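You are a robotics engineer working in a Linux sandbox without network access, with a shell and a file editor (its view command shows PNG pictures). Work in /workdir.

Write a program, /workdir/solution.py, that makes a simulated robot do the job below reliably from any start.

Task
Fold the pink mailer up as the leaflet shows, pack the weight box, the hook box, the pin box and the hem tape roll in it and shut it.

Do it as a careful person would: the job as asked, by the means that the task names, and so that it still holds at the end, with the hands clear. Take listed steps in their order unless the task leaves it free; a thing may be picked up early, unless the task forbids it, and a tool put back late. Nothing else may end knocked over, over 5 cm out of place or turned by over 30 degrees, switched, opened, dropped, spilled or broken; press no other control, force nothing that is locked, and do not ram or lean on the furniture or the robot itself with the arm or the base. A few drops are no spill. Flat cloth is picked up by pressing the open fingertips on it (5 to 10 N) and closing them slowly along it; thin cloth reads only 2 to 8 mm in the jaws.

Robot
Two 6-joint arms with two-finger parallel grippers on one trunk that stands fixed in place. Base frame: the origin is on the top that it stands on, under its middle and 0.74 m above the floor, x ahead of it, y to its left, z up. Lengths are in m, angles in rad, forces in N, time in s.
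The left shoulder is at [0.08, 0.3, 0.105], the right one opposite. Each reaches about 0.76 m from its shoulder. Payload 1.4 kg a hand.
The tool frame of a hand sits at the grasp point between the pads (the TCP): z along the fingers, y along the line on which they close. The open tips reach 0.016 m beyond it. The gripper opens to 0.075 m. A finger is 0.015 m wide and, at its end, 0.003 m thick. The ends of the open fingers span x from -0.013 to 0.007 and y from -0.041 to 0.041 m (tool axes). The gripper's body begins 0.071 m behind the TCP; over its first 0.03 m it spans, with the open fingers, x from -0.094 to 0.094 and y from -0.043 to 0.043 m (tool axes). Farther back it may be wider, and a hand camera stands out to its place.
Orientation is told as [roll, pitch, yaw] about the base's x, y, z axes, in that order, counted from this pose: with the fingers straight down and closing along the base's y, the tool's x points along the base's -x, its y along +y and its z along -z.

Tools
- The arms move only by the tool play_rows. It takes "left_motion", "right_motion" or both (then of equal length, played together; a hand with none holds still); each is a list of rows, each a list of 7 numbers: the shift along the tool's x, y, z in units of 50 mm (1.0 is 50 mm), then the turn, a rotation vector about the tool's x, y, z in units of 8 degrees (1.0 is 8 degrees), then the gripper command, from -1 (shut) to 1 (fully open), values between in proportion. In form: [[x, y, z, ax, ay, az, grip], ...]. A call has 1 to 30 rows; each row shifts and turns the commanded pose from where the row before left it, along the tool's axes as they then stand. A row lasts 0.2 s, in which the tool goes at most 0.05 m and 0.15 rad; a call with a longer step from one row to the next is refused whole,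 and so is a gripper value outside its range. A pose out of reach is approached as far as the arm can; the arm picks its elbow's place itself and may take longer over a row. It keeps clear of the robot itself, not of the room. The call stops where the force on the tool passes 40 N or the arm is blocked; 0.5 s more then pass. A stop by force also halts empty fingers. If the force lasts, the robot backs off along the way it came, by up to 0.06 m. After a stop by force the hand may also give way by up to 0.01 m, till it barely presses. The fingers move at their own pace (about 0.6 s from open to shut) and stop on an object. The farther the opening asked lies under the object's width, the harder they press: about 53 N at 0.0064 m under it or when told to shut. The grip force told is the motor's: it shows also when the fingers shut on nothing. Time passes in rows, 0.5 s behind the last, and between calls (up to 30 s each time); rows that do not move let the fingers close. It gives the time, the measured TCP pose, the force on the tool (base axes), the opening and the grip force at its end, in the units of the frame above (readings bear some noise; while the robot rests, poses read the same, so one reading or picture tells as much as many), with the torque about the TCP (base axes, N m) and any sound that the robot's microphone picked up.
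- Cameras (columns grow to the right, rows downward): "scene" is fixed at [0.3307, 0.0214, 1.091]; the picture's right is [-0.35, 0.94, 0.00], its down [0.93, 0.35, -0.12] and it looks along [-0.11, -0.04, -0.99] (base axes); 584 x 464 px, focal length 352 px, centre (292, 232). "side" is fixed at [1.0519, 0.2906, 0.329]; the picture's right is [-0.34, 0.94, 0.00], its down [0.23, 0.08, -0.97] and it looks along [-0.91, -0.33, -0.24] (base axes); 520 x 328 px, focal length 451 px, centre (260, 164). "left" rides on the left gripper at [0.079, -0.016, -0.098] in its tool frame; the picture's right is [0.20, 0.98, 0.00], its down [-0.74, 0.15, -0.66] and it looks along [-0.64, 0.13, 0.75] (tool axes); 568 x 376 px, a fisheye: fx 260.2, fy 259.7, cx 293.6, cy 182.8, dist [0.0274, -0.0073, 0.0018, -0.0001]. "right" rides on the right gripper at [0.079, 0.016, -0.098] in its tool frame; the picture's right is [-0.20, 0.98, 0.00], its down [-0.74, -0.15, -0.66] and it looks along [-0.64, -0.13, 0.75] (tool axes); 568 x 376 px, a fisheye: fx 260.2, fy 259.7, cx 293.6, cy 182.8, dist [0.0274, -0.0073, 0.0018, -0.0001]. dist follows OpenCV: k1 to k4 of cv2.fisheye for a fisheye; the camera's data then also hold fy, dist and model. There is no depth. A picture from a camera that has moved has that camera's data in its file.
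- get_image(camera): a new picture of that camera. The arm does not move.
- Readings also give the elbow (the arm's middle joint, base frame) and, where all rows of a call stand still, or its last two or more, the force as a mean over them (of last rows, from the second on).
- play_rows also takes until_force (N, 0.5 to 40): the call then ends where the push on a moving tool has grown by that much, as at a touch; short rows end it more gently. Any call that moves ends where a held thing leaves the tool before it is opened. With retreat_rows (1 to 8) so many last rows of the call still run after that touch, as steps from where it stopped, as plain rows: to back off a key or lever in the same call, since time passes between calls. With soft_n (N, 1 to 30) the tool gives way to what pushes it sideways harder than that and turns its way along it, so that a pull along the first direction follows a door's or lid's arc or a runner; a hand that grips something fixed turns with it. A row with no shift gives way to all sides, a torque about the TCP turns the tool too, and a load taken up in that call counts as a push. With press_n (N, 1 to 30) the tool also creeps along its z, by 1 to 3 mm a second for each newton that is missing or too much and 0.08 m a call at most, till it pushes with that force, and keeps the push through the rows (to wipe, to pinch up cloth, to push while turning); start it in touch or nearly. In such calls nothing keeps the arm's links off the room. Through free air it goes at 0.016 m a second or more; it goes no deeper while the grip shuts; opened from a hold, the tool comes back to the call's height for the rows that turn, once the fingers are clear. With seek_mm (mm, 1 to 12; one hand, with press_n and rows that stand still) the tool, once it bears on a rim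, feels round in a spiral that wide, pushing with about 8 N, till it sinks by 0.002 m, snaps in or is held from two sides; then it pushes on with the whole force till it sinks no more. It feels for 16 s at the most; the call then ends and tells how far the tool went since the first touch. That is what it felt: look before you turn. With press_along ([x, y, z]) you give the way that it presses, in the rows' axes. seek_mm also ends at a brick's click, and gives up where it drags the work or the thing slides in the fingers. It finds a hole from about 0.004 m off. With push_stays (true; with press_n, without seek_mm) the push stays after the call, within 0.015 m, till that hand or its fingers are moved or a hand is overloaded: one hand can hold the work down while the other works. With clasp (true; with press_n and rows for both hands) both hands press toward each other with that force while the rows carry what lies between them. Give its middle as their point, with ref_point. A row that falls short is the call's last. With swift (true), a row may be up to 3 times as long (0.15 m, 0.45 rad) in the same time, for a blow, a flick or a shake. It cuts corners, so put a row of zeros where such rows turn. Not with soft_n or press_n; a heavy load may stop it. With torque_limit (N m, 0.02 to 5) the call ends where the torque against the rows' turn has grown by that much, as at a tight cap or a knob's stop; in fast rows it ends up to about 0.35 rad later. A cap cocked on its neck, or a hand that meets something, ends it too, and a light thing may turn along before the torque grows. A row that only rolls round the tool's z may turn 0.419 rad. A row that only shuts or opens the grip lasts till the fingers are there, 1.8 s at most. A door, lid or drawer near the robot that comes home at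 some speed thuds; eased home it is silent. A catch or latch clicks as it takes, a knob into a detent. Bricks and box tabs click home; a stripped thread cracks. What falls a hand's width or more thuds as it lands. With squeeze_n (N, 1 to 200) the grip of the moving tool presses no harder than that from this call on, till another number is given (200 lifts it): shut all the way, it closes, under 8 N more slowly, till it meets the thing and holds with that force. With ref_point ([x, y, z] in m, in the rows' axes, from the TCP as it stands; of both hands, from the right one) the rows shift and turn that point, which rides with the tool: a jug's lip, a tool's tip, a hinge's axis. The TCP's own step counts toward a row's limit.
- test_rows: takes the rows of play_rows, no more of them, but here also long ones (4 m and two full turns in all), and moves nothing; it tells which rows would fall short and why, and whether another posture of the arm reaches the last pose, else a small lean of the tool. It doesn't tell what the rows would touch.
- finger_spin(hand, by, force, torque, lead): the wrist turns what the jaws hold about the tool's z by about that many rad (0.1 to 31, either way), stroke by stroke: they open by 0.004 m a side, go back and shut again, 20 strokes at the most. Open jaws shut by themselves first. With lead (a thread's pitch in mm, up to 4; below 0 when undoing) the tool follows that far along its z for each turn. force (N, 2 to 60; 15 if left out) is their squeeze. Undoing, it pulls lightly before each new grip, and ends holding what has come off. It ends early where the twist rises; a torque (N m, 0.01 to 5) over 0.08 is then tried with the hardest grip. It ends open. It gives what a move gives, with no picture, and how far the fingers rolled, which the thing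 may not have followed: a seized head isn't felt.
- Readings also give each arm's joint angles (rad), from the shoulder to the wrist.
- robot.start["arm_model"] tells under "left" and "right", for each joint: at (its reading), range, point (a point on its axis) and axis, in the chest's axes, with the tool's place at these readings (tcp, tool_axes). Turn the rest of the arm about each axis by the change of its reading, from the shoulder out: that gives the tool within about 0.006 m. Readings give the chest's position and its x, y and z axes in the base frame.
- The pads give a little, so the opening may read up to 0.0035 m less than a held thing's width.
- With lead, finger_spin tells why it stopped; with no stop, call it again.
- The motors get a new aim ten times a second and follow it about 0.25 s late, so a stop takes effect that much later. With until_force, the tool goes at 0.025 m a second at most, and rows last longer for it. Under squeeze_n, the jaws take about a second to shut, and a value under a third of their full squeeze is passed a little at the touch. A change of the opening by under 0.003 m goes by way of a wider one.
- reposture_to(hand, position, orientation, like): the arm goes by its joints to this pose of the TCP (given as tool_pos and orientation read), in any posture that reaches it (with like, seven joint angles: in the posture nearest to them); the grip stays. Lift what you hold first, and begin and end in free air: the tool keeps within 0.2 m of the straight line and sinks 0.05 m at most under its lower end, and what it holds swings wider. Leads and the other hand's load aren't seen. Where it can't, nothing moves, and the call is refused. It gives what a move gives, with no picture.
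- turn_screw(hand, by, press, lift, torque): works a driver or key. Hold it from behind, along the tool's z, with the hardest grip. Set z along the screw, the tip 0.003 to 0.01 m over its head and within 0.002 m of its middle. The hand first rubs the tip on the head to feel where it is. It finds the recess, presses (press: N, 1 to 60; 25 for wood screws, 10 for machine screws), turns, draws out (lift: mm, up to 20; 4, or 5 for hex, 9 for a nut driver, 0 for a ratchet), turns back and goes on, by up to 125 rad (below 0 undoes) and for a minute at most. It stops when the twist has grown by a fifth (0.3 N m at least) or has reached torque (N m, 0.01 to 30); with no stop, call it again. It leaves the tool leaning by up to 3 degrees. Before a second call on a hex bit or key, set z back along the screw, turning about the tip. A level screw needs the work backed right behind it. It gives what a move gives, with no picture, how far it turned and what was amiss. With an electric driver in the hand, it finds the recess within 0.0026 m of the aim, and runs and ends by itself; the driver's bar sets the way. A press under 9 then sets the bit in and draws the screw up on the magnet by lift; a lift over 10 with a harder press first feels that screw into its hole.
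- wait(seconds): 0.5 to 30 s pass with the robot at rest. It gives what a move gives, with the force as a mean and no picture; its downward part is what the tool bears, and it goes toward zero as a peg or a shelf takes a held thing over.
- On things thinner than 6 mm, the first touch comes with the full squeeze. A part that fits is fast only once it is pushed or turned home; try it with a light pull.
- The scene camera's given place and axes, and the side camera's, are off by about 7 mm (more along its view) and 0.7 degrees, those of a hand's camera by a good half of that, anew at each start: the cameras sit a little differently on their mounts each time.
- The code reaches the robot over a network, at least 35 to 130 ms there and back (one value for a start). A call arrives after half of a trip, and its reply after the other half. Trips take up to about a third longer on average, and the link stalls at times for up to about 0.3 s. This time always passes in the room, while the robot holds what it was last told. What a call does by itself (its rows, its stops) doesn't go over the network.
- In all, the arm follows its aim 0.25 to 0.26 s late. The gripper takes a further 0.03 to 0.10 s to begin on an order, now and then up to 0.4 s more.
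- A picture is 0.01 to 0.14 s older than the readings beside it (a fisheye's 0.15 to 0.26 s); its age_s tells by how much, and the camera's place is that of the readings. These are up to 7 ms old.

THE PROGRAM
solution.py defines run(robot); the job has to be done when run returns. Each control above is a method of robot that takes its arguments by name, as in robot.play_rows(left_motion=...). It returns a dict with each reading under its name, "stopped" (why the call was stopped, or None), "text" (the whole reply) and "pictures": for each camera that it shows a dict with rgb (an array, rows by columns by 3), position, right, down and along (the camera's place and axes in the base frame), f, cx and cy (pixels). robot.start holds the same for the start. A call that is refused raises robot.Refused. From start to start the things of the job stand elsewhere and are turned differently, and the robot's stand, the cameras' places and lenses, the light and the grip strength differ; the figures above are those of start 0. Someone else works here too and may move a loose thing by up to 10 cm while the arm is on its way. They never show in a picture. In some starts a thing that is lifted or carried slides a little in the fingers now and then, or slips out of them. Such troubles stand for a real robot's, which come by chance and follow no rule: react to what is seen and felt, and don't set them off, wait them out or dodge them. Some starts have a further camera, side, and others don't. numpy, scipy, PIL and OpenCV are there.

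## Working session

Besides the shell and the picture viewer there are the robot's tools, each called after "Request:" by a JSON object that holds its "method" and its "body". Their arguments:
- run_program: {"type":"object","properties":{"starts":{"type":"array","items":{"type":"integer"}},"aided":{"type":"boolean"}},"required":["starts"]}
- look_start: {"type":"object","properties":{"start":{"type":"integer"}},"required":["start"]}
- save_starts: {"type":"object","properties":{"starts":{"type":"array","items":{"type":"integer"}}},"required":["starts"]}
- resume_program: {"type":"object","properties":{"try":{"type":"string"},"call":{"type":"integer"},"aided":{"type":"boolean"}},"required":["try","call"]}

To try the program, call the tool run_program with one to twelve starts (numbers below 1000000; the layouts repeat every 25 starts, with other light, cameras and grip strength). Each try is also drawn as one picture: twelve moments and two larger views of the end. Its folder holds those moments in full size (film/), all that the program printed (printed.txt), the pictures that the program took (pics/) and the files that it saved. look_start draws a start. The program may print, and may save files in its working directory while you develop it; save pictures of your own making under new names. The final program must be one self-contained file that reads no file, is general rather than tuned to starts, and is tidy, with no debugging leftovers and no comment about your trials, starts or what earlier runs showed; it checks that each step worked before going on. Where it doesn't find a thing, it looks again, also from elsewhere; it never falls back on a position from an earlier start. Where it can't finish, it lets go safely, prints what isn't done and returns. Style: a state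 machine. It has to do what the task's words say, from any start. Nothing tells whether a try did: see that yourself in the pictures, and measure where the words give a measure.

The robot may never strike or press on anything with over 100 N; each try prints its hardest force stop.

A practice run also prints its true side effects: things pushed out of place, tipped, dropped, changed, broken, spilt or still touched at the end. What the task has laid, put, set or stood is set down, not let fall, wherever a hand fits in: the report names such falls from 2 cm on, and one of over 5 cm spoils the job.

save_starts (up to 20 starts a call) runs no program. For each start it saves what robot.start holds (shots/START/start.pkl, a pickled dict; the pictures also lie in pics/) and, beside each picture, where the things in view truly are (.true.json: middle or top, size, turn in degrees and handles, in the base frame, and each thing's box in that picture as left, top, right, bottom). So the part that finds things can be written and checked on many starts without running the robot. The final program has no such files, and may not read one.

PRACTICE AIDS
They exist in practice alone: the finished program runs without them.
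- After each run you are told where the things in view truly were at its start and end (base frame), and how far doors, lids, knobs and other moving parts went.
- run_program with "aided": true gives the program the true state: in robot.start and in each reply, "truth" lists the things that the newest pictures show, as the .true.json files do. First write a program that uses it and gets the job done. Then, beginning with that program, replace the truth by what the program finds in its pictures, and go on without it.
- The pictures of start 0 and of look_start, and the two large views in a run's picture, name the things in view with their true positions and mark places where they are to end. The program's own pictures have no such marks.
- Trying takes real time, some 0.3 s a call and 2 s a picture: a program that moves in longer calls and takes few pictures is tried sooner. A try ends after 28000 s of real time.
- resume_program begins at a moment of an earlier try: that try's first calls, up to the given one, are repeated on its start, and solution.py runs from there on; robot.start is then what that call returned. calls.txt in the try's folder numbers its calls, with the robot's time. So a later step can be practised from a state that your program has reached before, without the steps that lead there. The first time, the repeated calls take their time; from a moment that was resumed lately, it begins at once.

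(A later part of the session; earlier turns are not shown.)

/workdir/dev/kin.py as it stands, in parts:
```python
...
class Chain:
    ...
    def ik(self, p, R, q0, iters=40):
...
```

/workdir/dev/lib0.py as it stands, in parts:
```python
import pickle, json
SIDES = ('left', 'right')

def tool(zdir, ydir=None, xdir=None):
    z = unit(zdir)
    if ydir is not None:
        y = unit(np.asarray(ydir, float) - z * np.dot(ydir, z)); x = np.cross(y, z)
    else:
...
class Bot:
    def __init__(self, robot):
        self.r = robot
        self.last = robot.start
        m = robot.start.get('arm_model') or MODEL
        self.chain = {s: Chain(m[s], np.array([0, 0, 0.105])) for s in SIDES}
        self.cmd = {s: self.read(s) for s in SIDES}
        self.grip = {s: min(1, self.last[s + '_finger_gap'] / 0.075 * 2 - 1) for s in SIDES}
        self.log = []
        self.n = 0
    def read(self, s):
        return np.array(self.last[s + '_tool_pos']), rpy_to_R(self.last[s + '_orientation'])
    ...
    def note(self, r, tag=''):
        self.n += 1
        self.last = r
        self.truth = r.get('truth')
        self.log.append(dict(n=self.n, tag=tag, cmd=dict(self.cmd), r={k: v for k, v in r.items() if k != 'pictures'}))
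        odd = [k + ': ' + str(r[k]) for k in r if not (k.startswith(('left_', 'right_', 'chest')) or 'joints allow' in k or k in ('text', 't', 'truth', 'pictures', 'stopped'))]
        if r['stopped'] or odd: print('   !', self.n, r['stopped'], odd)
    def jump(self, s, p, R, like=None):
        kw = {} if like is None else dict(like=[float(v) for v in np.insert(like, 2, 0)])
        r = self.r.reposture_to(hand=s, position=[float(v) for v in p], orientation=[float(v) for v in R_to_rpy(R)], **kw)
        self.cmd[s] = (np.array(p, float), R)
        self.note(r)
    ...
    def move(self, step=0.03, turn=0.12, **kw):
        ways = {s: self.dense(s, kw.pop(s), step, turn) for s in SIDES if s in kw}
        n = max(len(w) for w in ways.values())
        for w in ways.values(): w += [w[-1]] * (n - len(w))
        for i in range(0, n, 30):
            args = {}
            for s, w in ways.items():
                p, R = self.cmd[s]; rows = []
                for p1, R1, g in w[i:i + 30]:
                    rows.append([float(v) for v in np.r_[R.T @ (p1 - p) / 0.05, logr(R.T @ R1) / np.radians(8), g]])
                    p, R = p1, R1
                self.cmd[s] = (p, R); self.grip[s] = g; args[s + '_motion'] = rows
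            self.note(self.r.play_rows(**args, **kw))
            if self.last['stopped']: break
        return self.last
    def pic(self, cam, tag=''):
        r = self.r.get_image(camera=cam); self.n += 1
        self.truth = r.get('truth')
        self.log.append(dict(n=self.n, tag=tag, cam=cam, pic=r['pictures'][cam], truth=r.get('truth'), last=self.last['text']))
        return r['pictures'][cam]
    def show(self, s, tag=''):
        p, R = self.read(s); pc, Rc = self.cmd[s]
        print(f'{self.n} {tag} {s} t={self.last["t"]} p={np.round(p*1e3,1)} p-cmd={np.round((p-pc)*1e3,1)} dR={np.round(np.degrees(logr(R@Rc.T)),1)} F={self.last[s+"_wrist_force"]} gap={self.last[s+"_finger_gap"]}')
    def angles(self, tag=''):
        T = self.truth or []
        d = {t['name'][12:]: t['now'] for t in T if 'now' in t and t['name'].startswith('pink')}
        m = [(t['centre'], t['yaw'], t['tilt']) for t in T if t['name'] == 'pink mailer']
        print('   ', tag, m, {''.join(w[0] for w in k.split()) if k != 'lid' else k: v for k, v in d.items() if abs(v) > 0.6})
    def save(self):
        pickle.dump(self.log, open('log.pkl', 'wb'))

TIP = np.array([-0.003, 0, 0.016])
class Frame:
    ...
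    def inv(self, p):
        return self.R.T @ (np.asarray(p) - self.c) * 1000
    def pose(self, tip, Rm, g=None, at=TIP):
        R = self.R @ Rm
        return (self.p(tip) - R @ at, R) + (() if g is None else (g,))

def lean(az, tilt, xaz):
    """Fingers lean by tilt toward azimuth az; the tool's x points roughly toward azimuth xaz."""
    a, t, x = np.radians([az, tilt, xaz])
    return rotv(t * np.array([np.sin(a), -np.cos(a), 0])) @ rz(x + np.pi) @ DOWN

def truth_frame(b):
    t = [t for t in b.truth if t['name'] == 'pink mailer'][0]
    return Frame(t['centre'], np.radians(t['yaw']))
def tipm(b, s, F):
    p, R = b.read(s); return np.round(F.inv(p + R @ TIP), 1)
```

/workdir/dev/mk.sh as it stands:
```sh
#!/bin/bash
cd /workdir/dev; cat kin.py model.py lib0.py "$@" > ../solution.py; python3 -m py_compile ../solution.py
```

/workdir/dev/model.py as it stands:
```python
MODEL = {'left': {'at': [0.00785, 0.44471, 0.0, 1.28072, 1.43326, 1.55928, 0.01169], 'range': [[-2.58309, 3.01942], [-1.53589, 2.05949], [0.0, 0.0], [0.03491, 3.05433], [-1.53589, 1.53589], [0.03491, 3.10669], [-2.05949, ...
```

Request:
{"method": "run_program", "body": {"starts": [4], "aided": true}}

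```text
start 4: the program ran to its end; ended at 38 s after 39 calls; force stops 0; side effects: hem mailer is still touched; picture: runs/007_start4/film.png
truly, at the start (base frame, m): pink mailer middle [0.233, 0.035, 0.002], turned 45.0 degrees; weight box middle [0.544, 0.328, 0.014], turned -137.0 degrees; pink mailer inside top [0.231, 0.038, 0.003], turned 45.0 degrees; hook box middle [0.465, 0.264, 0.015], turned -144.0 degrees; pin box middle [0.593, 0.267, 0.014], turned -139.0 degrees; hem tape roll middle [0.514, 0.202, 0.015], turned -141.0 degrees; pink mailer right inner wall middle [0.376, 0.178, 0.002], turned to 0.0 degrees (shut 90.0, open 0.0); notions order tray middle [0.529, 0.265, 0.005], turned -141.0 degrees; pink mailer right wall top middle [0.351, 0.153, 0.002], turned to 0.0 degrees (shut 90.0, open 0.0); pink mailer right back ear middle [0.253, 0.19, 0.002], turned to 0.0 degrees (shut 90.0, open 0.0); pink mailer right outer wall middle [0.326, 0.128, 0.002], turned to 0.0 degrees (shut 90.0, open 0.0); pink mailer right lid wing middle [0.176, 0.25, 0.002], turned to 0.0 degrees (shut 90.0, open 0.0); pink mailer right front ear middle [0.388, 0.055, 0.002], turned to -0.0 degrees (shut 90.0, open 0.0); pink mailer left front ear middle [0.213, -0.119, 0.002], turned to -0.0 degrees (shut 90.0, open 0.0); pink mailer front wall middle [0.301, -0.033, 0.002], turned to 0.0 degrees (shut 90.0, open 0.0); pink mailer back wall middle [0.165, 0.104, 0.002], turned to -0.0 degrees (shut 90.0, open 0.0)
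truly, at the end (base frame, m): pink mailer middle [0.233, 0.035, 0.002], turned 45.0 degrees; weight box middle [0.544, 0.328, 0.014], turned -137.0 degrees; pink mailer inside top [0.23, 0.038, 0.003], turned 45.0 degrees; hook box middle [0.465, 0.264, 0.015], turned -144.0 degrees; pin box middle [0.593, 0.267, 0.014], turned -139.0 degrees; hem tape roll middle [0.514, 0.202, 0.015], turned -141.0 degrees; pink mailer back wall middle [0.165, 0.104, 0.002], turned to 0.0 degrees (shut 90.0, open 0.0); pink mailer front wall middle [0.3, -0.033, 0.002], turned to -0.0 degrees (shut 90.0, open 0.0); pink mailer left front ear middle [0.212, -0.119, 0.002], turned to 0.0 degrees (shut 90.0, open 0.0); pink mailer left back ear middle [0.078, 0.016, 0.002], turned to 0.0 degrees (shut 90.0, open 0.0); pink mailer left outer wall middle [0.14, -0.057, 0.002], turned to 0.0 degrees (shut 90.0, open 0.0); pink mailer right back ear middle [0.254, 0.19, 0.002], turned to 0.0 degrees (shut 90.0, open 0.0); pink mailer lid middle [0.098, 0.172, 0.002], turned to -0.0 degrees (shut 90.0, open 0.0); pink mailer right outer wall middle [0.326, 0.128, 0.002], turned to 0.0 degrees (shut 90.0, open 0.0); pink mailer left wall top middle [0.114, -0.082, 0.002], turned to -0.0 degrees (shut 90.0, open 0.0); pink mailer left lid wing middle [0.018, 0.094, 0.002], turned to 0.0 degrees (shut 90.0, open 0.0)
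truly, parts that move: pink mailer right inner wall turns from 90 (shut) to 0 (open) degrees: 0 at the start, 0 to 0 on the way, 0 at the end; pink mailer right wall top turns from 90 (shut) to 0 (open) degrees: 0 at the start, 0 to 0 on the way, -0 at the end; pink mailer right back ear turns from 90 (shut) to 0 (open) degrees: 0 at the start, 0 to 0 on the way, 0 at the end; pink mailer right outer wall turns from 90 (shut) to 0 (open) degrees: 0 at the start, 0 to 0 on the way, 0 at the end; pink mailer right lid wing turns from 90 (shut) to 0 (open) degrees: 0 at the start, 0 to 0 on the way, 0 at the end; pink mailer right front ear turns from 90 (shut) to 0 (open) degrees: -0 at the start, -0 to -0 on the way, -0 at the end; pink mailer left front ear turns from 90 (shut) to 0 (open) degrees: -0 at the start, -0 to -0 on the way, 0 at the end; pink mailer front wall turns from 90 (shut) to 0 (open) degrees: 0 at the start, 0 to 0 on the way, -0 at the end
2  left t=2.8 p=[197.   68.6  19.4] p-cmd=[-0.1 -2.3 14.2] dR=[-0.6  0.1 -0.3] F=[-1.2, 0.6, 10.2] gap=0.0
[-1.9 43.4  4.2]
 [-50, -135, -6] [ -47. -136.   -1.] [1.9, 0.0, 2.5]      [([0.233, 0.035, 0.002], 45.0, 0)] {}
 [-50, -120, -5] [ -46. -131.   -1.] [5.0, -3.2, 4.7]      [([0.233, 0.035, 0.002], 45.0, 0)] {}
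 [-50, -112, -5] [ -45. -124.   -1.] [4.6, -2.5, 4.7]      [([0.233, 0.035, 0.002], 45.0, 0)] {}
 [-50, -104, -5] [ -43. -123.   -0.] [6.5, -4.3, 5.9]      [([0.233, 0.035, 0.002], 45.0, 0)] {}
 [-50, -104, 0] [ -43. -123.   -0.] [4.0, -4.5, 4.7]      [([0.233, 0.035, 0.002], 45.0, 0)] {}
 [-50, -104, 4] [ -43. -122.   -0.] [5.5, -4.4, 3.3]      [([0.233, 0.035, 0.002], 45.0, 0)] {}
 [-50, -104, 8] [ -44. -122.    0.] [4.8, -3.2, 0.6]      [([0.233, 0.035, 0.002], 45.0, 0)] {}
 [-50, -104, 12] [ -44. -123.    0.] [3.4, -3.0, -0.3]      [([0.233, 0.035, 0.002], 45.0, 0)] {}
 [-50, -104, 16] [ -50. -111.    7.] [0.2, 0.6, -0.9]      [([0.233, 0.036, 0.002], 45.0, 0)] {}
 [-50, -104, 20] [ -54. -107.   11.] [0.7, 0.2, -1.1]      [([0.233, 0.036, 0.002], 45.0, 0)] {}
hold [-50, -87, 32] [-49. -90.  26.] [0.3, -0.2, -0.4]      [([0.233, 0.036, 0.002], 45.0, 0)] {}
release [-50, -103, 13] [ -49. -101.   17.] [-1.5, -0.5, -0.4]      [([0.233, 0.035, 0.002], 45.0, 0)] {}
    later [([0.233, 0.035, 0.002], 45.0, 0)] {}
   ! 28 None ['right hand out of reach, approached as far as the arm can: row 1 (row 1: the arm would meet the other arm; short by 0.008 m and 0.0 rad)']
hold [-50, -70, 42] [-50. -83.  31.] [1.0, 0.2, 0.1]      [([0.233, 0.035, 0.002], 45.0, 0)] {}
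release [-50, -103, 13] [ -50. -110.   10.] [-1.5, -1.0, -0.5]      [([0.233, 0.035, 0.002], 45.0, 0)] {}
    later [([0.233, 0.035, 0.002], 45.0, 0)] {}
   ! 35 None ['right hand out of reach, approached as far as the arm can: row 1 (row 1: the arm would meet the other arm; short by 0.012 m and 0.0 rad)']
hold [-50, -55, 45] [-51. -83.  33.] [1.3, -0.4, -0.7]      [([0.233, 0.035, 0.002], 45.0, 0)] {}
release [-50, -103, 13] [ -50. -124.    8.] [-1.8, -0.5, 0.2]      [([0.233, 0.035, 0.002], 45.0, 0)] {}
    later [([0.233, 0.035, 0.002], 45.0, 0)] {}
```

```bash
cd /workdir/dev; cat > e3.py <<'EOF'
def run(robot):
    b=Bot(robot); b.truth=robot.start['truth']
    try:
        F=truth_frame(b)
        RL=lean(-90,25,90)
        b.jump('left',*F.pose([0,100,80],RL)); b.move(left=[F.pose([0,100,40],RL,-1),F.pose([0,100,-5],RL,-1)]); b.show('left'); print(tipm(b,'left',F))
        b.move(left=[F.pose([0,15,-5],RL)],step=0.01); b.show('left'); b.angles()
        F=truth_frame(b)
        b.move(left=[F.pose([0,90,30],RL),F.pose([60,55,30],RL),F.pose([60,55,-8],RL)]); b.angles()
        F=truth_frame(b)
        R=lean(90,50,180); A=np.array([-0.003,-0.039,0.016])
        b.jump('right',*F.pose([-60,-160,60],R,at=A))
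        b.move(right=[F.pose([-60,-160,-12],R,1,at=A)])
        def st(tip,tag='',step=0.01):
            b.move(right=[F.pose(tip,R,at=A)],step=step); p,Rr=b.read('right'); print(tag,[int(v) for v in tip],np.round(F.inv(p+Rr@A)),b.last['right_wrist_force'],end=' '); b.angles()
        st([-60,-108,-12]); b.pic('right')
        for z in [0,8,16,24]: st([-60,-108,z])
        b.pic('right'); b.pic('side')
        b.move(right=[F.pose([-60,-108,24],R,-1,at=TIP)]) if 0 else None
        def arc(a,r=48): return [-60,-58-r*np.cos(np.radians(a)),r*np.sin(np.radians(a))]
        for An in [45,75,105,135]:
            for a in range(30,An+1,15): b.move(right=[F.pose(np.round(arc(a)),R,at=A)])
            st(list(np.round(arc(An))),'hold'); b.pic('side')
            b.move(right=[F.pose(np.round(arc(a)),R,at=A) for a in range(An,14,-15)],step=0.01)
            st(list(np.round(arc(10,50))),'release')
            b.note(robot.wait(seconds=3)); b.angles('later')
        b.pic('side')
    finally:
        b.save()
EOF
./mk.sh e3.py
```

```text
(no output)
```

Request:
{"method": "run_program", "body": {"starts": [4], "aided": true}}

```text
start 4: the program crashed; ended at 7 s after 5 calls; force stops 0; side effects: hem mailer back is still touched; picture: runs/008_start4/film.png
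truly, at the start (base frame, m): pink mailer middle [0.233, 0.035, 0.002], turned 45.0 degrees; weight box middle [0.544, 0.328, 0.014], turned -137.0 degrees; pink mailer inside top [0.231, 0.038, 0.003], turned 45.0 degrees; hook box middle [0.465, 0.264, 0.015], turned -144.0 degrees; pin box middle [0.593, 0.267, 0.014], turned -139.0 degrees; hem tape roll middle [0.514, 0.202, 0.015], turned -141.0 degrees; pink mailer right inner wall middle [0.376, 0.178, 0.002], turned to 0.0 degrees (shut 90.0, open 0.0); notions order tray middle [0.529, 0.265, 0.005], turned -141.0 degrees; pink mailer right wall top middle [0.351, 0.153, 0.002], turned to 0.0 degrees (shut 90.0, open 0.0); pink mailer right back ear middle [0.253, 0.19, 0.002], turned to 0.0 degrees (shut 90.0, open 0.0); pink mailer right outer wall middle [0.326, 0.128, 0.002], turned to 0.0 degrees (shut 90.0, open 0.0); pink mailer right lid wing middle [0.176, 0.25, 0.002], turned to 0.0 degrees (shut 90.0, open 0.0); pink mailer right front ear middle [0.388, 0.055, 0.002], turned to -0.0 degrees (shut 90.0, open 0.0); pink mailer left front ear middle [0.213, -0.119, 0.002], turned to -0.0 degrees (shut 90.0, open 0.0); pink mailer front wall middle [0.301, -0.033, 0.002], turned to 0.0 degrees (shut 90.0, open 0.0); pink mailer back wall middle [0.165, 0.104, 0.002], turned to -0.0 degrees (shut 90.0, open 0.0)
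truly, at the end (base frame, m): pink mailer middle [0.27, -0.008, 0.002], turned 45.0 degrees; weight box middle [0.544, 0.328, 0.014], turned -137.0 degrees; pink mailer inside top [0.268, -0.005, 0.003], turned 45.0 degrees; hook box middle [0.465, 0.264, 0.015], turned -144.0 degrees; pin box middle [0.593, 0.267, 0.014], turned -139.0 degrees; hem tape roll middle [0.514, 0.202, 0.015], turned -141.0 degrees; pink mailer back wall middle [0.202, 0.06, 0.002], turned to 0.0 degrees (shut 90.0, open 0.0); pink mailer right back ear middle [0.29, 0.147, 0.002], turned to 0.3 degrees (shut 90.0, open 0.0); pink mailer right outer wall middle [0.363, 0.085, 0.002], turned to 0.0 degrees (shut 90.0, open 0.0); pink mailer right wall top middle [0.388, 0.111, 0.002], turned to 0.0 degrees (shut 90.0, open 0.0); pink mailer lid middle [0.134, 0.127, 0.002], turned to 0.0 degrees (shut 90.0, open 0.0); pink mailer right lid wing middle [0.212, 0.207, 0.002], turned to 0.4 degrees (shut 90.0, open 0.0); pink mailer right inner wall middle [0.413, 0.136, 0.002], turned to 0.0 degrees (shut 90.0, open 0.0); pink mailer front wall middle [0.339, -0.075, 0.002], turned to 0.0 degrees (shut 90.0, open 0.0); pink mailer right front ear middle [0.425, 0.013, 0.002], turned to 0.0 degrees (shut 90.0, open 0.0); pink mailer left back ear middle [0.116, -0.029, 0.002], turned to 0.3 degrees (shut 90.0, open 0.0)
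truly, parts that move: pink mailer right inner wall turns from 90 (shut) to 0 (open) degrees: 0 at the start, 0 to 0 on the way, 0 at the end; pink mailer right wall top turns from 90 (shut) to 0 (open) degrees: 0 at the start, 0 to 0 on the way, 0 at the end; pink mailer right back ear turns from 90 (shut) to 0 (open) degrees: 0 at the start, 0 to 0.3 on the way, 0.3 at the end; pink mailer right outer wall turns from 90 (shut) to 0 (open) degrees: 0 at the start, 0 to 0 on the way, 0 at the end; pink mailer right lid wing turns from 90 (shut) to 0 (open) degrees: 0 at the start, 0 to 0.4 on the way, 0.4 at the end; pink mailer right front ear turns from 90 (shut) to 0 (open) degrees: -0 at the start, -0 to -0 on the way, 0 at the end; pink mailer left front ear turns from 90 (shut) to 0 (open) degrees: -0 at the start, -0 to -0 on the way, -0 at the end; pink mailer front wall turns from 90 (shut) to 0 (open) degrees: 0 at the start, 0 to 0 on the way, 0 at the end
2  left t=2.9 p=[155.9 111.8  18.9] p-cmd=[ 0.3 -0.6 10.7] dR=[-0.   0.1 -0. ] F=[-2.4, 2.1, 7.2] gap=0.0
[-0.2 99.4  5.7]
3  left t=5.2 p=[195.9  64.5  18.7] p-cmd=[-19.8  12.2  10.5] dR=[ 2.4  3.8 -0.8] F=[-4.3, 6.4, 16.8] gap=0.0
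     [([0.267, -0.004, 0.002], 45.0, 0)] {}
     [([0.27, -0.008, 0.002], 45.0, 0)] {}
Traceback (most recent call last):
  File "solution.py", line 173, in run
    b.jump('right',*F.pose([-60,-160,60],R,at=A))
    ~~~~~~^^^^^^^^^^^^^^^^^^^^^^^^^^^^^^^^^^^^^^^
  File "solution.py", line 95, in jump
    r = self.r.reposture_to(hand=s, position=[float(v) for v in p], orientation=[float(v) for v in R_to_rpy(R)], **kw)
Refused: it found no way there; nothing moved
```

```bash
cd /workdir/dev; python3 - <<'EOF'
import re
s=open('lib0.py').read()
s=s.replace("""        n = max(len(w) for w in ways.values())
""","""        for s, w in ways.items():
            q = self.q(s)
            for k, (p1, R1, g) in enumerate(w):
                q, e = self.chain[s].ik(p1, R1, q)
                if e > 1e-3: print('   ik', s, k, np.round(q, 2), round(e, 4)); break
        n = max(len(w) for w in ways.values())
""")
open('lib0.py','w').write(s)
EOF
cat kin.py model.py lib0.py > all0.py; python3 - <<'EOF'
import sys; sys.path.insert(0,'/workdir/dev')
from all0 import *
c=Chain(MODEL['right'],np.array([0,0,.105]))
F=Frame([0.27,-0.008],np.radians(45)); A=np.array([-0.003,-0.039,0.016])
for R in [lean(90,50,180),lean(75,50,180),lean(65,50,170)]:
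  for z in [60,20,-12]:
    p,Rr=F.pose([-60,-160,z],R,at=A); q,e=c.ik(p,Rr,c.at,100); print(np.round(q,2),round(e,4))
EOF
sed -i 's/R=lean(90,50,180)/R=lean(70,50,175)/; s/b.move(left=\[F.pose(\[0,15,-5\],RL)\]/b.move(left=[F.pose([0,-10,-5],RL)]/; s/\[-60,-160,60\]/[-60,-160,40]/' e3.py; ./mk.sh e3.py
```

```text
[ 0.21  0.71  1.22  1.54  0.87 -0.79] 0.0749
[ 0.21  0.74  1.35  1.54  0.87 -0.79] 0.0258
[ 0.21  0.78  1.41  1.52  0.87 -0.79] 0.0
[ 0.16  0.5   1.52  1.52  0.77 -0.8 ] 0.0
[ 0.16  0.55  1.62  1.38  0.77 -0.8 ] 0.0
[ 0.16  0.6   1.68  1.27  0.77 -0.8 ] 0.0
[ 0.13  0.4   1.66  1.34  0.73 -0.6 ] 0.0
[ 0.13  0.45  1.76  1.19  0.73 -0.6 ] 0.0
[ 0.13  0.5   1.82  1.08  0.73 -0.6 ] 0.0
```

Request:
{"method": "run_program", "body": {"starts": [4], "aided": true}}

```text
start 4: the program ran to its end; ended at 61 s after 55 calls; force stops 0; side effects: hem mailer back is still touched; picture: runs/009_start4/film.png
truly, at the start (base frame, m): pink mailer middle [0.233, 0.035, 0.002], turned 45.0 degrees; weight box middle [0.544, 0.328, 0.014], turned -137.0 degrees; pink mailer inside top [0.231, 0.038, 0.003], turned 45.0 degrees; hook box middle [0.465, 0.264, 0.015], turned -144.0 degrees; pin box middle [0.593, 0.267, 0.014], turned -139.0 degrees; hem tape roll middle [0.514, 0.202, 0.015], turned -141.0 degrees; pink mailer right inner wall middle [0.376, 0.178, 0.002], turned to 0.0 degrees (shut 90.0, open 0.0); notions order tray middle [0.529, 0.265, 0.005], turned -141.0 degrees; pink mailer right wall top middle [0.351, 0.153, 0.002], turned to 0.0 degrees (shut 90.0, open 0.0); pink mailer right back ear middle [0.253, 0.19, 0.002], turned to 0.0 degrees (shut 90.0, open 0.0); pink mailer right outer wall middle [0.326, 0.128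, 0.002], turned to 0.0 degrees (shut 90.0, open 0.0); pink mailer right lid wing middle [0.176, 0.25, 0.002], turned to 0.0 degrees (shut 90.0, open 0.0); pink mailer right front ear middle [0.388, 0.055, 0.002], turned to -0.0 degrees (shut 90.0, open 0.0); pink mailer left front ear middle [0.213, -0.119, 0.002], turned to -0.0 degrees (shut 90.0, open 0.0); pink mailer front wall middle [0.301, -0.033, 0.002], turned to 0.0 degrees (shut 90.0, open 0.0); pink mailer back wall middle [0.165, 0.104, 0.002], turned to -0.0 degrees (shut 90.0, open 0.0)
truly, at the end (base frame, m): pink mailer middle [0.277, -0.023, 0.01], turned 41.0 degrees; weight box middle [0.544, 0.328, 0.014], turned -137.0 degrees; pink mailer inside top [0.274, -0.02, 0.011], turned 41.0 degrees; hook box middle [0.465, 0.264, 0.015], turned -144.0 degrees; pin box middle [0.593, 0.267, 0.014], turned -139.0 degrees; hem tape roll middle [0.514, 0.202, 0.015], turned -141.0 degrees; pink mailer back wall middle [0.213, 0.049, 0.002], turned to 7.5 degrees (shut 90.0, open 0.0); pink mailer front wall middle [0.34, -0.094, 0.023], turned to 1.3 degrees (shut 90.0, open 0.0); pink mailer left front ear middle [0.247, -0.175, 0.023], turned to 0.1 degrees (shut 90.0, open 0.0); pink mailer right back ear middle [0.307, 0.13, 0.002], turned to 0.3 degrees (shut 90.0, open 0.0); pink mailer right outer wall middle [0.375, 0.064, 0.011], turned to 1.4 degrees (shut 90.0, open 0.0); pink mailer left outer wall middle [0.179, -0.11, 0.01], turned to 0.4 degrees (shut 90.0, open 0.0); pink mailer lid middle [0.151, 0.12, 0.002], turned to 0.2 degrees (shut 90.0, open 0.0); pink mailer right wall top middle [0.402, 0.088, 0.011], turned to -0.0 degrees (shut 90.0, open 0.0); pink mailer right lid wing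 middle [0.233, 0.195, 0.002], turned to 0.4 degrees (shut 90.0, open 0.0); pink mailer left wall top middle [0.152, -0.133, 0.011], turned to -0.0 degrees (shut 90.0, open 0.0)
truly, parts that move: pink mailer right inner wall turns from 90 (shut) to 0 (open) degrees: 0 at the start, 0 to 0 on the way, 0 at the end; pink mailer right wall top turns from 90 (shut) to 0 (open) degrees: 0 at the start, 0 to 0 on the way, -0 at the end; pink mailer right back ear turns from 90 (shut) to 0 (open) degrees: 0 at the start, 0 to 0.3 on the way, 0.3 at the end; pink mailer right outer wall turns from 90 (shut) to 0 (open) degrees: 0 at the start, 0 to 2.9 on the way, 1.4 at the end; pink mailer right lid wing turns from 90 (shut) to 0 (open) degrees: 0 at the start, 0 to 0.4 on the way, 0.4 at the end; pink mailer right front ear turns from 90 (shut) to 0 (open) degrees: -0 at the start, -0 to 0.1 on the way, 0.1 at the end; pink mailer left front ear turns from 90 (shut) to 0 (open) degrees: -0 at the start, -0 to 0.1 on the way, 0.1 at the end; pink mailer front wall turns from 90 (shut) to 0 (open) degrees: 0 at the start, 0 to 5.6 on the way, 1.3 at the end
2  left t=2.9 p=[155.9 111.8  18.9] p-cmd=[ 0.3 -0.6 10.7] dR=[-0.   0.1 -0. ] F=[-2.4, 2.1, 7.2] gap=0.0
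[-0.2 99.4  5.7]
3  left t=5.6 p=[212.4  47.6  18.9] p-cmd=[-21.   13.   10.7] dR=[ 2.6  4.1 -0.8] F=[-4.2, 4.4, 6.0] gap=0.0
     [([0.28, -0.018, 0.002], 45.0, 0)] {}
     [([0.285, -0.022, 0.002], 45.0, 0)] {}
 [-60, -108, -12] [ -61. -113.  -14.] [2.1, 0.4, -0.2]      [([0.284, -0.022, 0.002], 45.0, 0)] {}
 [-60, -108, 0] [ -61. -113.   -7.] [-0.2, -0.6, -2.5]      [([0.284, -0.022, 0.004], 45.0, 2)] {'bw': 2.0}
 [-60, -108, 8] [ -61. -113.   -0.] [0.0, -0.4, -1.7]      [([0.284, -0.022, 0.006], 45.0, 4)] {'bw': 3.9, 'fw': 1.0}
 [-60, -108, 16] [ -62. -112.    6.] [0.2, -0.1, -2.2]      [([0.284, -0.022, 0.008], 45.0, 6)] {'bw': 5.6, 'fw': 1.5}
 [-60, -108, 24] [ -62. -111.   13.] [0.3, -1.6, -2.5]      [([0.284, -0.022, 0.01], 45.0, 7)] {'bw': 7.3, 'fw': 2.1, 'row': 0.8}
hold [-60, -92, 34] [ -58. -105.   27.] [4.1, -3.2, 0.1]      [([0.283, -0.022, 0.015], 45.0, 12)] {'bw': 11.6, 'fw': 3.9, 'row': 1.0}
release [-60, -107, 9] [ -59. -110.    9.] [0.0, -0.4, -0.9]      [([0.284, -0.022, 0.009], 45.0, 7)] {'bw': 6.6, 'fw': 3.8, 'row': 1.0}
    later [([0.284, -0.022, 0.009], 45.0, 7)] {'bw': 6.6, 'fw': 3.8, 'row': 1.0}
hold [-60, -70, 46] [-58. -85.  37.] [3.4, -1.8, 0.0]      [([0.281, -0.021, 0.021], 44.0, 17)] {'bw': 17.3, 'fw': 5.6, 'row': 1.2}
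release [-60, -107, 9] [ -65. -108.    7.] [-1.9, -0.7, -1.3]      [([0.282, -0.023, 0.009], 44.0, 7)] {'bw': 6.5, 'fw': 2.5, 'row': 1.1}
    later [([0.282, -0.023, 0.009], 44.0, 7)] {'bw': 6.6, 'fw': 2.5, 'row': 1.1}
hold [-60, -46, 46] [-56. -60.  38.] [2.9, -2.6, -0.1]      [([0.278, -0.02, 0.026], 44.0, 22)] {'bw': 22.2, 'fw': 5.4, 'row': 1.2}
release [-60, -107, 9] [ -65. -106.   10.] [-1.2, 0.1, -1.2]      [([0.281, -0.023, 0.01], 44.0, 8)] {'bw': 7.8, 'fw': 1.8, 'row': 1.0}
    later [([0.281, -0.023, 0.01], 44.0, 8)] {'bw': 7.8, 'fw': 1.8, 'row': 1.0}
hold [-60, -24, 34] [-63. -41.  29.] [3.4, -6.8, 0.7]      [([0.273, -0.019, 0.026], 41.0, 23)] {'bw': 22.7, 'fw': 5.1, 'row': 2.9}
release [-60, -107, 9] [ -63. -106.   10.] [-0.6, 0.3, 0.1]      [([0.277, -0.023, 0.01], 41.0, 8)] {'bw': 7.6, 'fw': 1.3, 'row': 1.4}
    later [([0.277, -0.023, 0.01], 41.0, 7)] {'bw': 7.5, 'fw': 1.3, 'row': 1.4}
```

```bash
cd /workdir/dev; sed -i 's/F.pose(\[60,55,30\],RL),F.pose(\[60,55,-8\],RL)\]); b.angles()/F.pose([60,0,30],RL)]); b.move(left=[F.pose([60,0,-8],RL)]); b.angles()/; s/RL=lean(-90,25,90)/RL=lean(-100,25,80)/; s/for An in \[45,75,105,135\]/for An in [45,75,105,135,165]/; s/; b.pic(.side.)$//' e3.py; ./mk.sh e3.py
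```

```text
(no output)
```

Request:
{"method": "run_program", "body": {"starts": [4], "aided": true}}

```text
start 4: the program ran to its end; ended at 76 s after 65 calls; force stops 1, the hardest at 40 N; side effects: hem mailer back is still touched; picture: runs/010_start4/film.png
truly, at the start (base frame, m): pink mailer middle [0.233, 0.035, 0.002], turned 45.0 degrees; weight box middle [0.544, 0.328, 0.014], turned -137.0 degrees; pink mailer inside top [0.231, 0.038, 0.003], turned 45.0 degrees; hook box middle [0.465, 0.264, 0.015], turned -144.0 degrees; pin box middle [0.593, 0.267, 0.014], turned -139.0 degrees; hem tape roll middle [0.514, 0.202, 0.015], turned -141.0 degrees; pink mailer right inner wall middle [0.376, 0.178, 0.002], turned to 0.0 degrees (shut 90.0, open 0.0); notions order tray middle [0.529, 0.265, 0.005], turned -141.0 degrees; pink mailer right wall top middle [0.351, 0.153, 0.002], turned to 0.0 degrees (shut 90.0, open 0.0); pink mailer right back ear middle [0.253, 0.19, 0.002], turned to 0.0 degrees (shut 90.0, open 0.0); pink mailer right outer wall middle [0.326, 0.128, 0.002], turned to 0.0 degrees (shut 90.0, open 0.0); pink mailer right lid wing middle [0.176, 0.25, 0.002], turned to 0.0 degrees (shut 90.0, open 0.0); pink mailer right front ear middle [0.388, 0.055, 0.002], turned to -0.0 degrees (shut 90.0, open 0.0); pink mailer left front ear middle [0.213, -0.119, 0.002], turned to -0.0 degrees (shut 90.0, open 0.0); pink mailer front wall middle [0.301, -0.033, 0.002], turned to 0.0 degrees (shut 90.0, open 0.0); pink mailer back wall middle [0.165, 0.104, 0.002], turned to -0.0 degrees (shut 90.0, open 0.0)
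truly, at the end (base frame, m): pink mailer middle [0.233, 0.035, 0.002], turned 45.0 degrees; weight box middle [0.544, 0.328, 0.014], turned -137.0 degrees; pink mailer inside top [0.23, 0.038, 0.003], turned 45.0 degrees; hook box middle [0.465, 0.264, 0.015], turned -144.0 degrees; pin box middle [0.593, 0.267, 0.014], turned -139.0 degrees; hem tape roll middle [0.514, 0.202, 0.015], turned -141.0 degrees; pink mailer back wall middle [0.165, 0.103, 0.002], turned to -0.0 degrees (shut 90.0, open 0.0); pink mailer lid middle [0.098, 0.17, 0.002], turned to 0.0 degrees (shut 90.0, open 0.0); pink mailer left front ear middle [0.213, -0.12, 0.002], turned to -0.0 degrees (shut 90.0, open 0.0); pink mailer front wall middle [0.301, -0.033, 0.002], turned to 0.0 degrees (shut 90.0, open 0.0); pink mailer left back ear middle [0.079, 0.015, 0.002], turned to 0.0 degrees (shut 90.0, open 0.0); pink mailer left lid wing middle [0.018, 0.092, 0.002], turned to 0.1 degrees (shut 90.0, open 0.0); pink mailer right lid wing middle [0.176, 0.25, 0.002], turned to 0.1 degrees (shut 90.0, open 0.0); pink mailer right back ear middle [0.253, 0.19, 0.002], turned to 0.0 degrees (shut 90.0, open 0.0); pink mailer left outer wall middle [0.141, -0.058, 0.002], turned to -0.0 degrees (shut 90.0, open 0.0); pink mailer tuck flap middle [0.033, 0.235, 0.002], turned to -0.0 degrees (shut 90.0, open 0.0)
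truly, parts that move: pink mailer right inner wall turns from 90 (shut) to 0 (open) degrees: 0 at the start, 0 to 0 on the way, 0 at the end; pink mailer right wall top turns from 90 (shut) to 0 (open) degrees: 0 at the start, 0 to 0 on the way, 0 at the end; pink mailer right back ear turns from 90 (shut) to 0 (open) degrees: 0 at the start, 0 to 0.1 on the way, 0 at the end; pink mailer right outer wall turns from 90 (shut) to 0 (open) degrees: 0 at the start, 0 to 0 on the way, 0 at the end; pink mailer right lid wing turns from 90 (shut) to 0 (open) degrees: 0 at the start, 0 to 0.1 on the way, 0.1 at the end; pink mailer right front ear turns from 90 (shut) to 0 (open) degrees: -0 at the start, -0 to -0 on the way, -0 at the end; pink mailer left front ear turns from 90 (shut) to 0 (open) degrees: -0 at the start, -0 to -0 on the way, -0 at the end; pink mailer front wall turns from 90 (shut) to 0 (open) degrees: 0 at the start, 0 to 0 on the way, 0 at the end
far: 1, the hardest at 40 N']
   ! 33 None ['stops so far: 1, the hardest at 40 N']
   ! 34 None ['stops so far: 1, the hardest at 40 N']
   ! 35 None ['stops so far: 1, the hardest at 40 N']
hold [-60, -46, 46] [-45. -79.  53.] [1.7, 1.0, 0.3]      [([0.233, 0.035, 0.002], 45.0, 0)] {}
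   ! 36 None ['stops so far: 1, the hardest at 40 N']
   ! 37 None ['stops so far: 1, the hardest at 40 N']
release [-60, -107, 9] [ -49. -142.   23.] [-0.4, 0.0, 0.1]      [([0.233, 0.035, 0.002], 45.0, 0)] {}
   ! 38 None ['stops so far: 1, the hardest at 40 N']
    later [([0.233, 0.035, 0.002], 45.0, 0)] {}
   ! 39 None ['stops so far: 1, the hardest at 40 N']
   ! 40 None ['stops so far: 1, the hardest at 40 N']
   ! 41 None ['stops so far: 1, the hardest at 40 N']
   ! 42 None ['stops so far: 1, the hardest at 40 N']
   ! 43 None ['stops so far: 1, the hardest at 40 N']
   ! 44 None ['stops so far: 1, the hardest at 40 N']
   ! 45 None ['stops so far: 1, the hardest at 40 N']
   ! 46 None ['stops so far: 1, the hardest at 40 N']
   ! 47 None ['stops so far: 1, the hardest at 40 N']
hold [-60, -24, 34] [-45. -58.  39.] [1.1, 0.6, -0.8]      [([0.233, 0.035, 0.002], 45.0, 0)] {}
   ! 48 None ['stops so far: 1, the hardest at 40 N']
   ! 49 None ['stops so far: 1, the hardest at 40 N']
release [-60, -107, 9] [ -51. -142.   22.] [-1.0, 0.7, 0.4]      [([0.233, 0.035, 0.002], 45.0, 0)] {}
   ! 50 None ['stops so far: 1, the hardest at 40 N']
    later [([0.233, 0.035, 0.002], 45.0, 0)] {}
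   ! 51 None ['stops so far: 1, the hardest at 40 N']
   ! 52 None ['stops so far: 1, the hardest at 40 N']
   ! 53 None ['stops so far: 1, the hardest at 40 N']
   ! 54 None ['stops so far: 1, the hardest at 40 N']
   ! 55 None ['stops so far: 1, the hardest at 40 N']
   ! 56 None ['stops so far: 1, the hardest at 40 N']
   ! 57 None ['stops so far: 1, the hardest at 40 N']
   ! 58 None ['stops so far: 1, the hardest at 40 N']
   ! 59 None ['stops so far: 1, the hardest at 40 N']
   ! 60 None ['stops so far: 1, the hardest at 40 N']
   ! 61 None ['stops so far: 1, the hardest at 40 N']
hold [-60, -12, 12] [-42. -48.  22.] [0.1, 1.0, 0.5]      [([0.233, 0.035, 0.002], 45.0, 0)] {}
   ! 62 None ['stops so far: 1, the hardest at 40 N']
   ! 63 None ['stops so far: 1, the hardest at 40 N']
release [-60, -107, 9] [ -51. -143.   23.] [-1.0, 0.0, 0.4]      [([0.233, 0.035, 0.002], 45.0, 0)] {}
   ! 64 None ['stops so far: 1, the hardest at 40 N']
    later [([0.233, 0.035, 0.002], 45.0, 0)] {}
```

```bash
cd /workdir; head -12 runs/010_start4/printed.txt | cut -c1-600; python3 - <<'EOF'
import pickle
L=pickle.load(open('/workdir/runs/010_start4/log.pkl','rb'))
print(L[2]['r']['text'])
EOF
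```

```text
2  left t=2.8 p=[156.9 111.6  18.7] p-cmd=[ 0.  -1.9 10.5] dR=[-0.6 -0.1 -0.3] F=[-1.0, 0.7, 2.9] gap=0.0
[-1.4 98.5  5.5]
   ! 3 None ["left hand out of reach, approached as far as the arm can: row 1 (row 1: the arm would meet the robot's body; short by 0.008 m and 0.0 rad)"]
3  left t=3.6 p=[157.3 111.8  18.5] p-cmd=[-77.3  76.1  10.3] dR=[-0.6 -0.1 -0.2] F=[-3.1, 4.0, 8.5] gap=0.0
     [([0.234, 0.034, 0.002], 45.0, 0)] {}
   ! 4 None ["left hand out of reach, approached as far as the arm can: row 1 (row 1: the arm would meet the robot's body; short by 0.003 m and 0.0 rad)"]
   ! 5 None ["left hand out of reach, approached as far as the arm can: row 1 (row 1: the arm would meet the robot's body; short by 0.011 m and 0.0 rad)"]
     [([0.233, 0.035, 0.002], 45.0, 0)] {}
   ! 8 stopped in row 6 (right hand): the force on the tool passed its limit at 40 N (the readings are from after the stop); the commanded pose is now the measured one ['stops so far: 1, the hardest at 40 N', 'stopped in row 6 (right hand): the force on the tool passed its limit at 40 N (the readings are from after the stop); the commanded pose is now the measured one']
 [-60, -108, -12] [ -48. -147.    2.] [0.0, 0.3, 1.9]      [([0.233, 0.035, 0.002], 45.0, 0)] {}
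   ! 10 None ['stops so far: 1, the hardest at 40 N']
 [-60, -108, 0] [ -52. -144.    7.] [0.5, -0.9, -1.1]      [([0.233, 0.035, 0.002], 45.0, 0)] {}
t: 3.6
left_tool_pos: [0.1573, 0.1118, 0.0185]
left_orientation: [-0.005, -0.445, -0.962]
left_wrist_force: [-3.1, 4.0, 8.5]
left_ft_torque: [0.01, 0.03, 0.02]
left_finger_gap: 0.0
left_gripper_force: 36.1
left_joint angles: [1.112, -0.414, 0.0, 2.599, 0.515, 1.63, 0.136]
left_elbow: [0.0221, 0.3771, 0.3472]
left hand out of reach, approached as far as the arm can: row 1 (row 1: the arm would meet the robot's body; short by 0.008 m and 0.0 rad)
right_tool_pos: [0.3971, -0.295, 0.1191]
right_orientation: [0.009, 0.032, 0.0]
right_wrist_force: [-0.5, 0.2, -0.3]
right_ft_torque: [-0.02, 0.02, -0.03]
right_finger_gap: 0.075
right_gripper_force: 0.1
right_joint angles: [0.009, 0.459, 0.0, 1.288, 1.426, 1.562, 0.009]
right_elbow: [0.1969, -0.2991, 0.342]
left joints allow a turn about the tool's z of: [0.0, -2.094]
chest position: [0.0002, 0.0001, 0.1049]
chest axes: [[1.0, 0.0, 0.0], [0.0, 1.0, 0.0], [0.0, 0.0, 1.0]]
```

View /workdir/runs/010_start4/film.png

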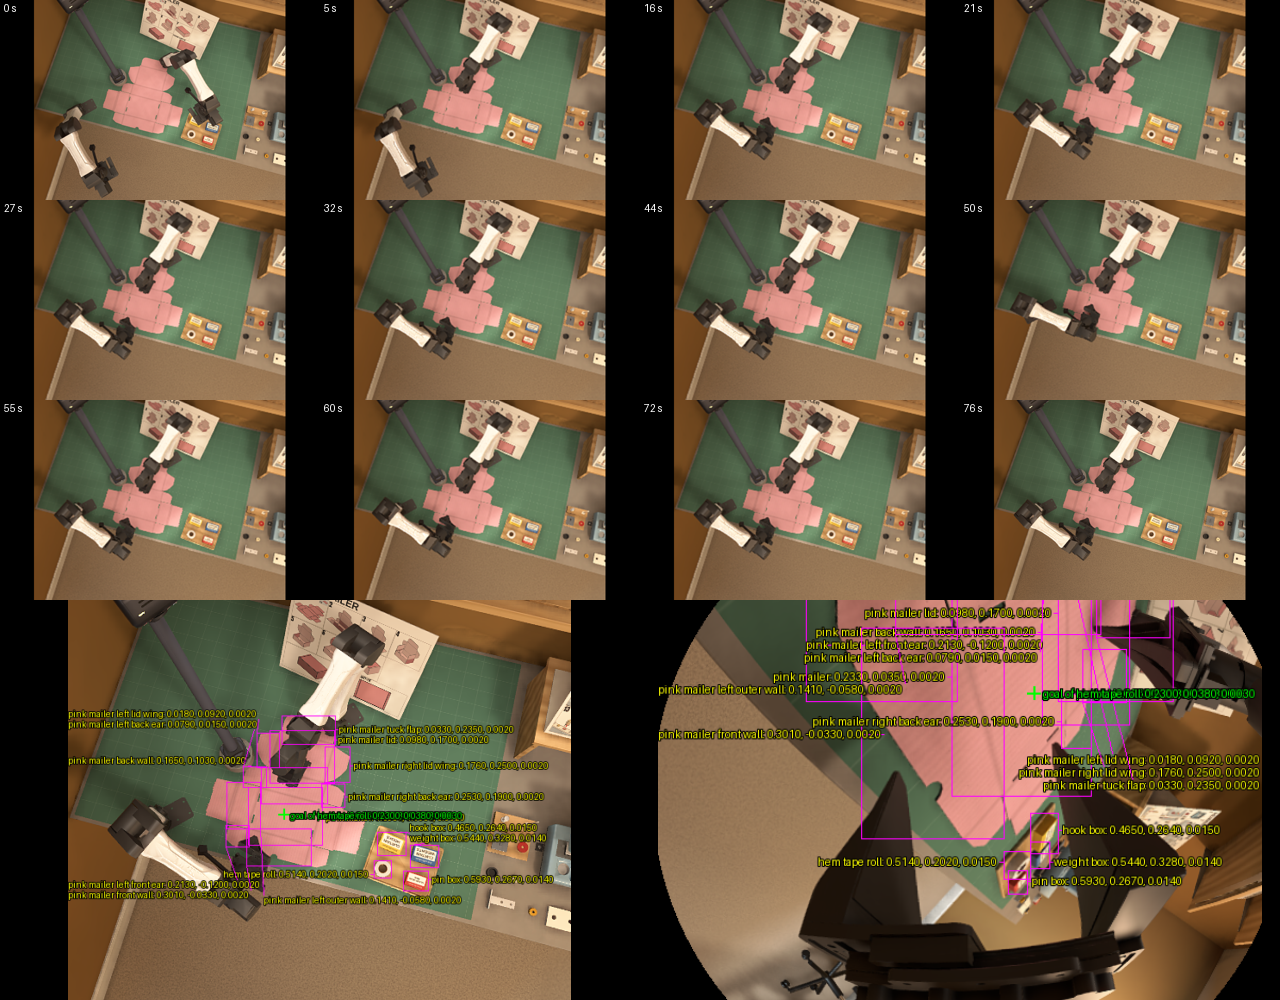

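```bash
cd /workdir/dev; python3 - <<'EOF'
s=open('lib0.py').read()
s=s.replace("""or k in ('text', 't', 'truth', 'pictures', 'stopped'))]""","""or k in ('text', 't', 'truth', 'pictures', 'stopped', 'stops so far'))]""")
s=s.replace("""        if r['stopped'] or odd: print('   !', self.n, r['stopped'], odd)
""","""        if r['stopped'] or odd: print('   !', self.n, odd)
        if self.strict and (r['stopped'] or any('out of reach' in o for o in odd)): raise RuntimeError('short')
""")
s=s.replace("self.n = 0\n","self.n = 0; self.strict = True\n")
s=s.replace("SIDES = ('left', 'right')","""SIDES = ('left', 'right')
_out = open('out.txt', 'w')
import builtins
def print(*a, **k):
    builtins.print(*a, **k, file=_out, flush=True)
""")
open('lib0.py','w').write(s)
EOF
cat > o.sh <<'EOF'
#!/bin/bash
# print out.txt of the newest run
d=$(ls -d /workdir/runs/* | sort -V | tail -1); echo $d; cat $d/out.txt | cut -c1-${1:-230}
EOF
chmod +x o.sh
sed -i 's/RL=lean(-100,25,80)/RL=lean(-90,25,90)/; s/\[0,100,80\]/[0,80,80]/; s/\[0,100,40\]/[0,80,40]/; s/\[0,100,-5\]/[0,80,-5]/; s/\[0,-10,-5\]/[0,-30,-5]/; s/F.pose(\[0,90,30\],RL)/F.pose([0,60,30],RL)/; s/F.pose(\[60,0,30\]/F.pose([70,30,30]/; s/F.pose(\[60,0,-8\]/F.pose([70,30,-8]/' e3.py; ./mk.sh e3.py
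```

```text
(no output)
```

Request:
{"method": "run_program", "body": {"starts": [4], "aided": true}}

```text
start 4: the program ran to its end; ended at 79 s after 65 calls; force stops 0; side effects: hem mailer is still touched; picture: runs/011_start4/film.png
truly, at the start (base frame, m): pink mailer middle [0.233, 0.035, 0.002], turned 45.0 degrees; weight box middle [0.544, 0.328, 0.014], turned -137.0 degrees; pink mailer inside top [0.231, 0.038, 0.003], turned 45.0 degrees; hook box middle [0.465, 0.264, 0.015], turned -144.0 degrees; pin box middle [0.593, 0.267, 0.014], turned -139.0 degrees; hem tape roll middle [0.514, 0.202, 0.015], turned -141.0 degrees; pink mailer right inner wall middle [0.376, 0.178, 0.002], turned to 0.0 degrees (shut 90.0, open 0.0); notions order tray middle [0.529, 0.265, 0.005], turned -141.0 degrees; pink mailer right wall top middle [0.351, 0.153, 0.002], turned to 0.0 degrees (shut 90.0, open 0.0); pink mailer right back ear middle [0.253, 0.19, 0.002], turned to 0.0 degrees (shut 90.0, open 0.0); pink mailer right outer wall middle [0.326, 0.128, 0.002], turned to 0.0 degrees (shut 90.0, open 0.0); pink mailer right lid wing middle [0.176, 0.25, 0.002], turned to 0.0 degrees (shut 90.0, open 0.0); pink mailer right front ear middle [0.388, 0.055, 0.002], turned to -0.0 degrees (shut 90.0, open 0.0); pink mailer left front ear middle [0.213, -0.119, 0.002], turned to -0.0 degrees (shut 90.0, open 0.0); pink mailer front wall middle [0.301, -0.033, 0.002], turned to 0.0 degrees (shut 90.0, open 0.0); pink mailer back wall middle [0.165, 0.104, 0.002], turned to -0.0 degrees (shut 90.0, open 0.0)
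truly, at the end (base frame, m): pink mailer middle [0.274, -0.013, 0.002], turned 30.0 degrees; weight box middle [0.544, 0.328, 0.014], turned -137.0 degrees; pink mailer inside top [0.272, -0.01, 0.003], turned 30.0 degrees; hook box middle [0.465, 0.264, 0.015], turned -144.0 degrees; pin box middle [0.593, 0.267, 0.014], turned -139.0 degrees; hem tape roll middle [0.514, 0.202, 0.015], turned -141.0 degrees; pink mailer front wall middle [0.323, -0.096, 0.002], turned to 0.4 degrees (shut 90.0, open 0.0); pink mailer right back ear middle [0.333, 0.132, 0.002], turned to 0.4 degrees (shut 90.0, open 0.0); pink mailer back wall middle [0.226, 0.071, 0.002], turned to 0.0 degrees (shut 90.0, open 0.0); pink mailer right outer wall middle [0.388, 0.053, 0.002], turned to 0.1 degrees (shut 90.0, open 0.0); pink mailer left front ear middle [0.215, -0.158, 0.002], turned to 0.0 degrees (shut 90.0, open 0.0); pink mailer right wall top middle [0.419, 0.071, 0.002], turned to -0.0 degrees (shut 90.0, open 0.0); pink mailer right inner wall middle [0.449, 0.089, 0.002], turned to -0.0 degrees (shut 90.0, open 0.0); pink mailer right front ear middle [0.429, -0.033, 0.002], turned to -0.0 degrees (shut 90.0, open 0.0); pink mailer right lid wing middle [0.274, 0.209, 0.002], turned to 0.3 degrees (shut 90.0, open 0.0); pink mailer left outer wall middle [0.161, -0.079, 0.002], turned to 0.0 degrees (shut 90.0, open 0.0)
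truly, parts that move: pink mailer right inner wall turns from 90 (shut) to 0 (open) degrees: 0 at the start, 0 to 0 on the way, -0 at the end; pink mailer right wall top turns from 90 (shut) to 0 (open) degrees: 0 at the start, 0 to 0 on the way, -0 at the end; pink mailer right back ear turns from 90 (shut) to 0 (open) degrees: 0 at the start, 0 to 0.4 on the way, 0.4 at the end; pink mailer right outer wall turns from 90 (shut) to 0 (open) degrees: 0 at the start, 0 to 2.3 on the way, 0.1 at the end; pink mailer right lid wing turns from 90 (shut) to 0 (open) degrees: 0 at the start, 0 to 0.3 on the way, 0.3 at the end; pink mailer right front ear turns from 90 (shut) to 0 (open) degrees: -0 at the start, -0 to -0 on the way, -0 at the end; pink mailer left front ear turns from 90 (shut) to 0 (open) degrees: -0 at the start, -0 to 0.1 on the way, 0 at the end; pink mailer front wall turns from 90 (shut) to 0 (open) degrees: 0 at the start, 0 to 14.8 on the way, 0.4 at the end
```

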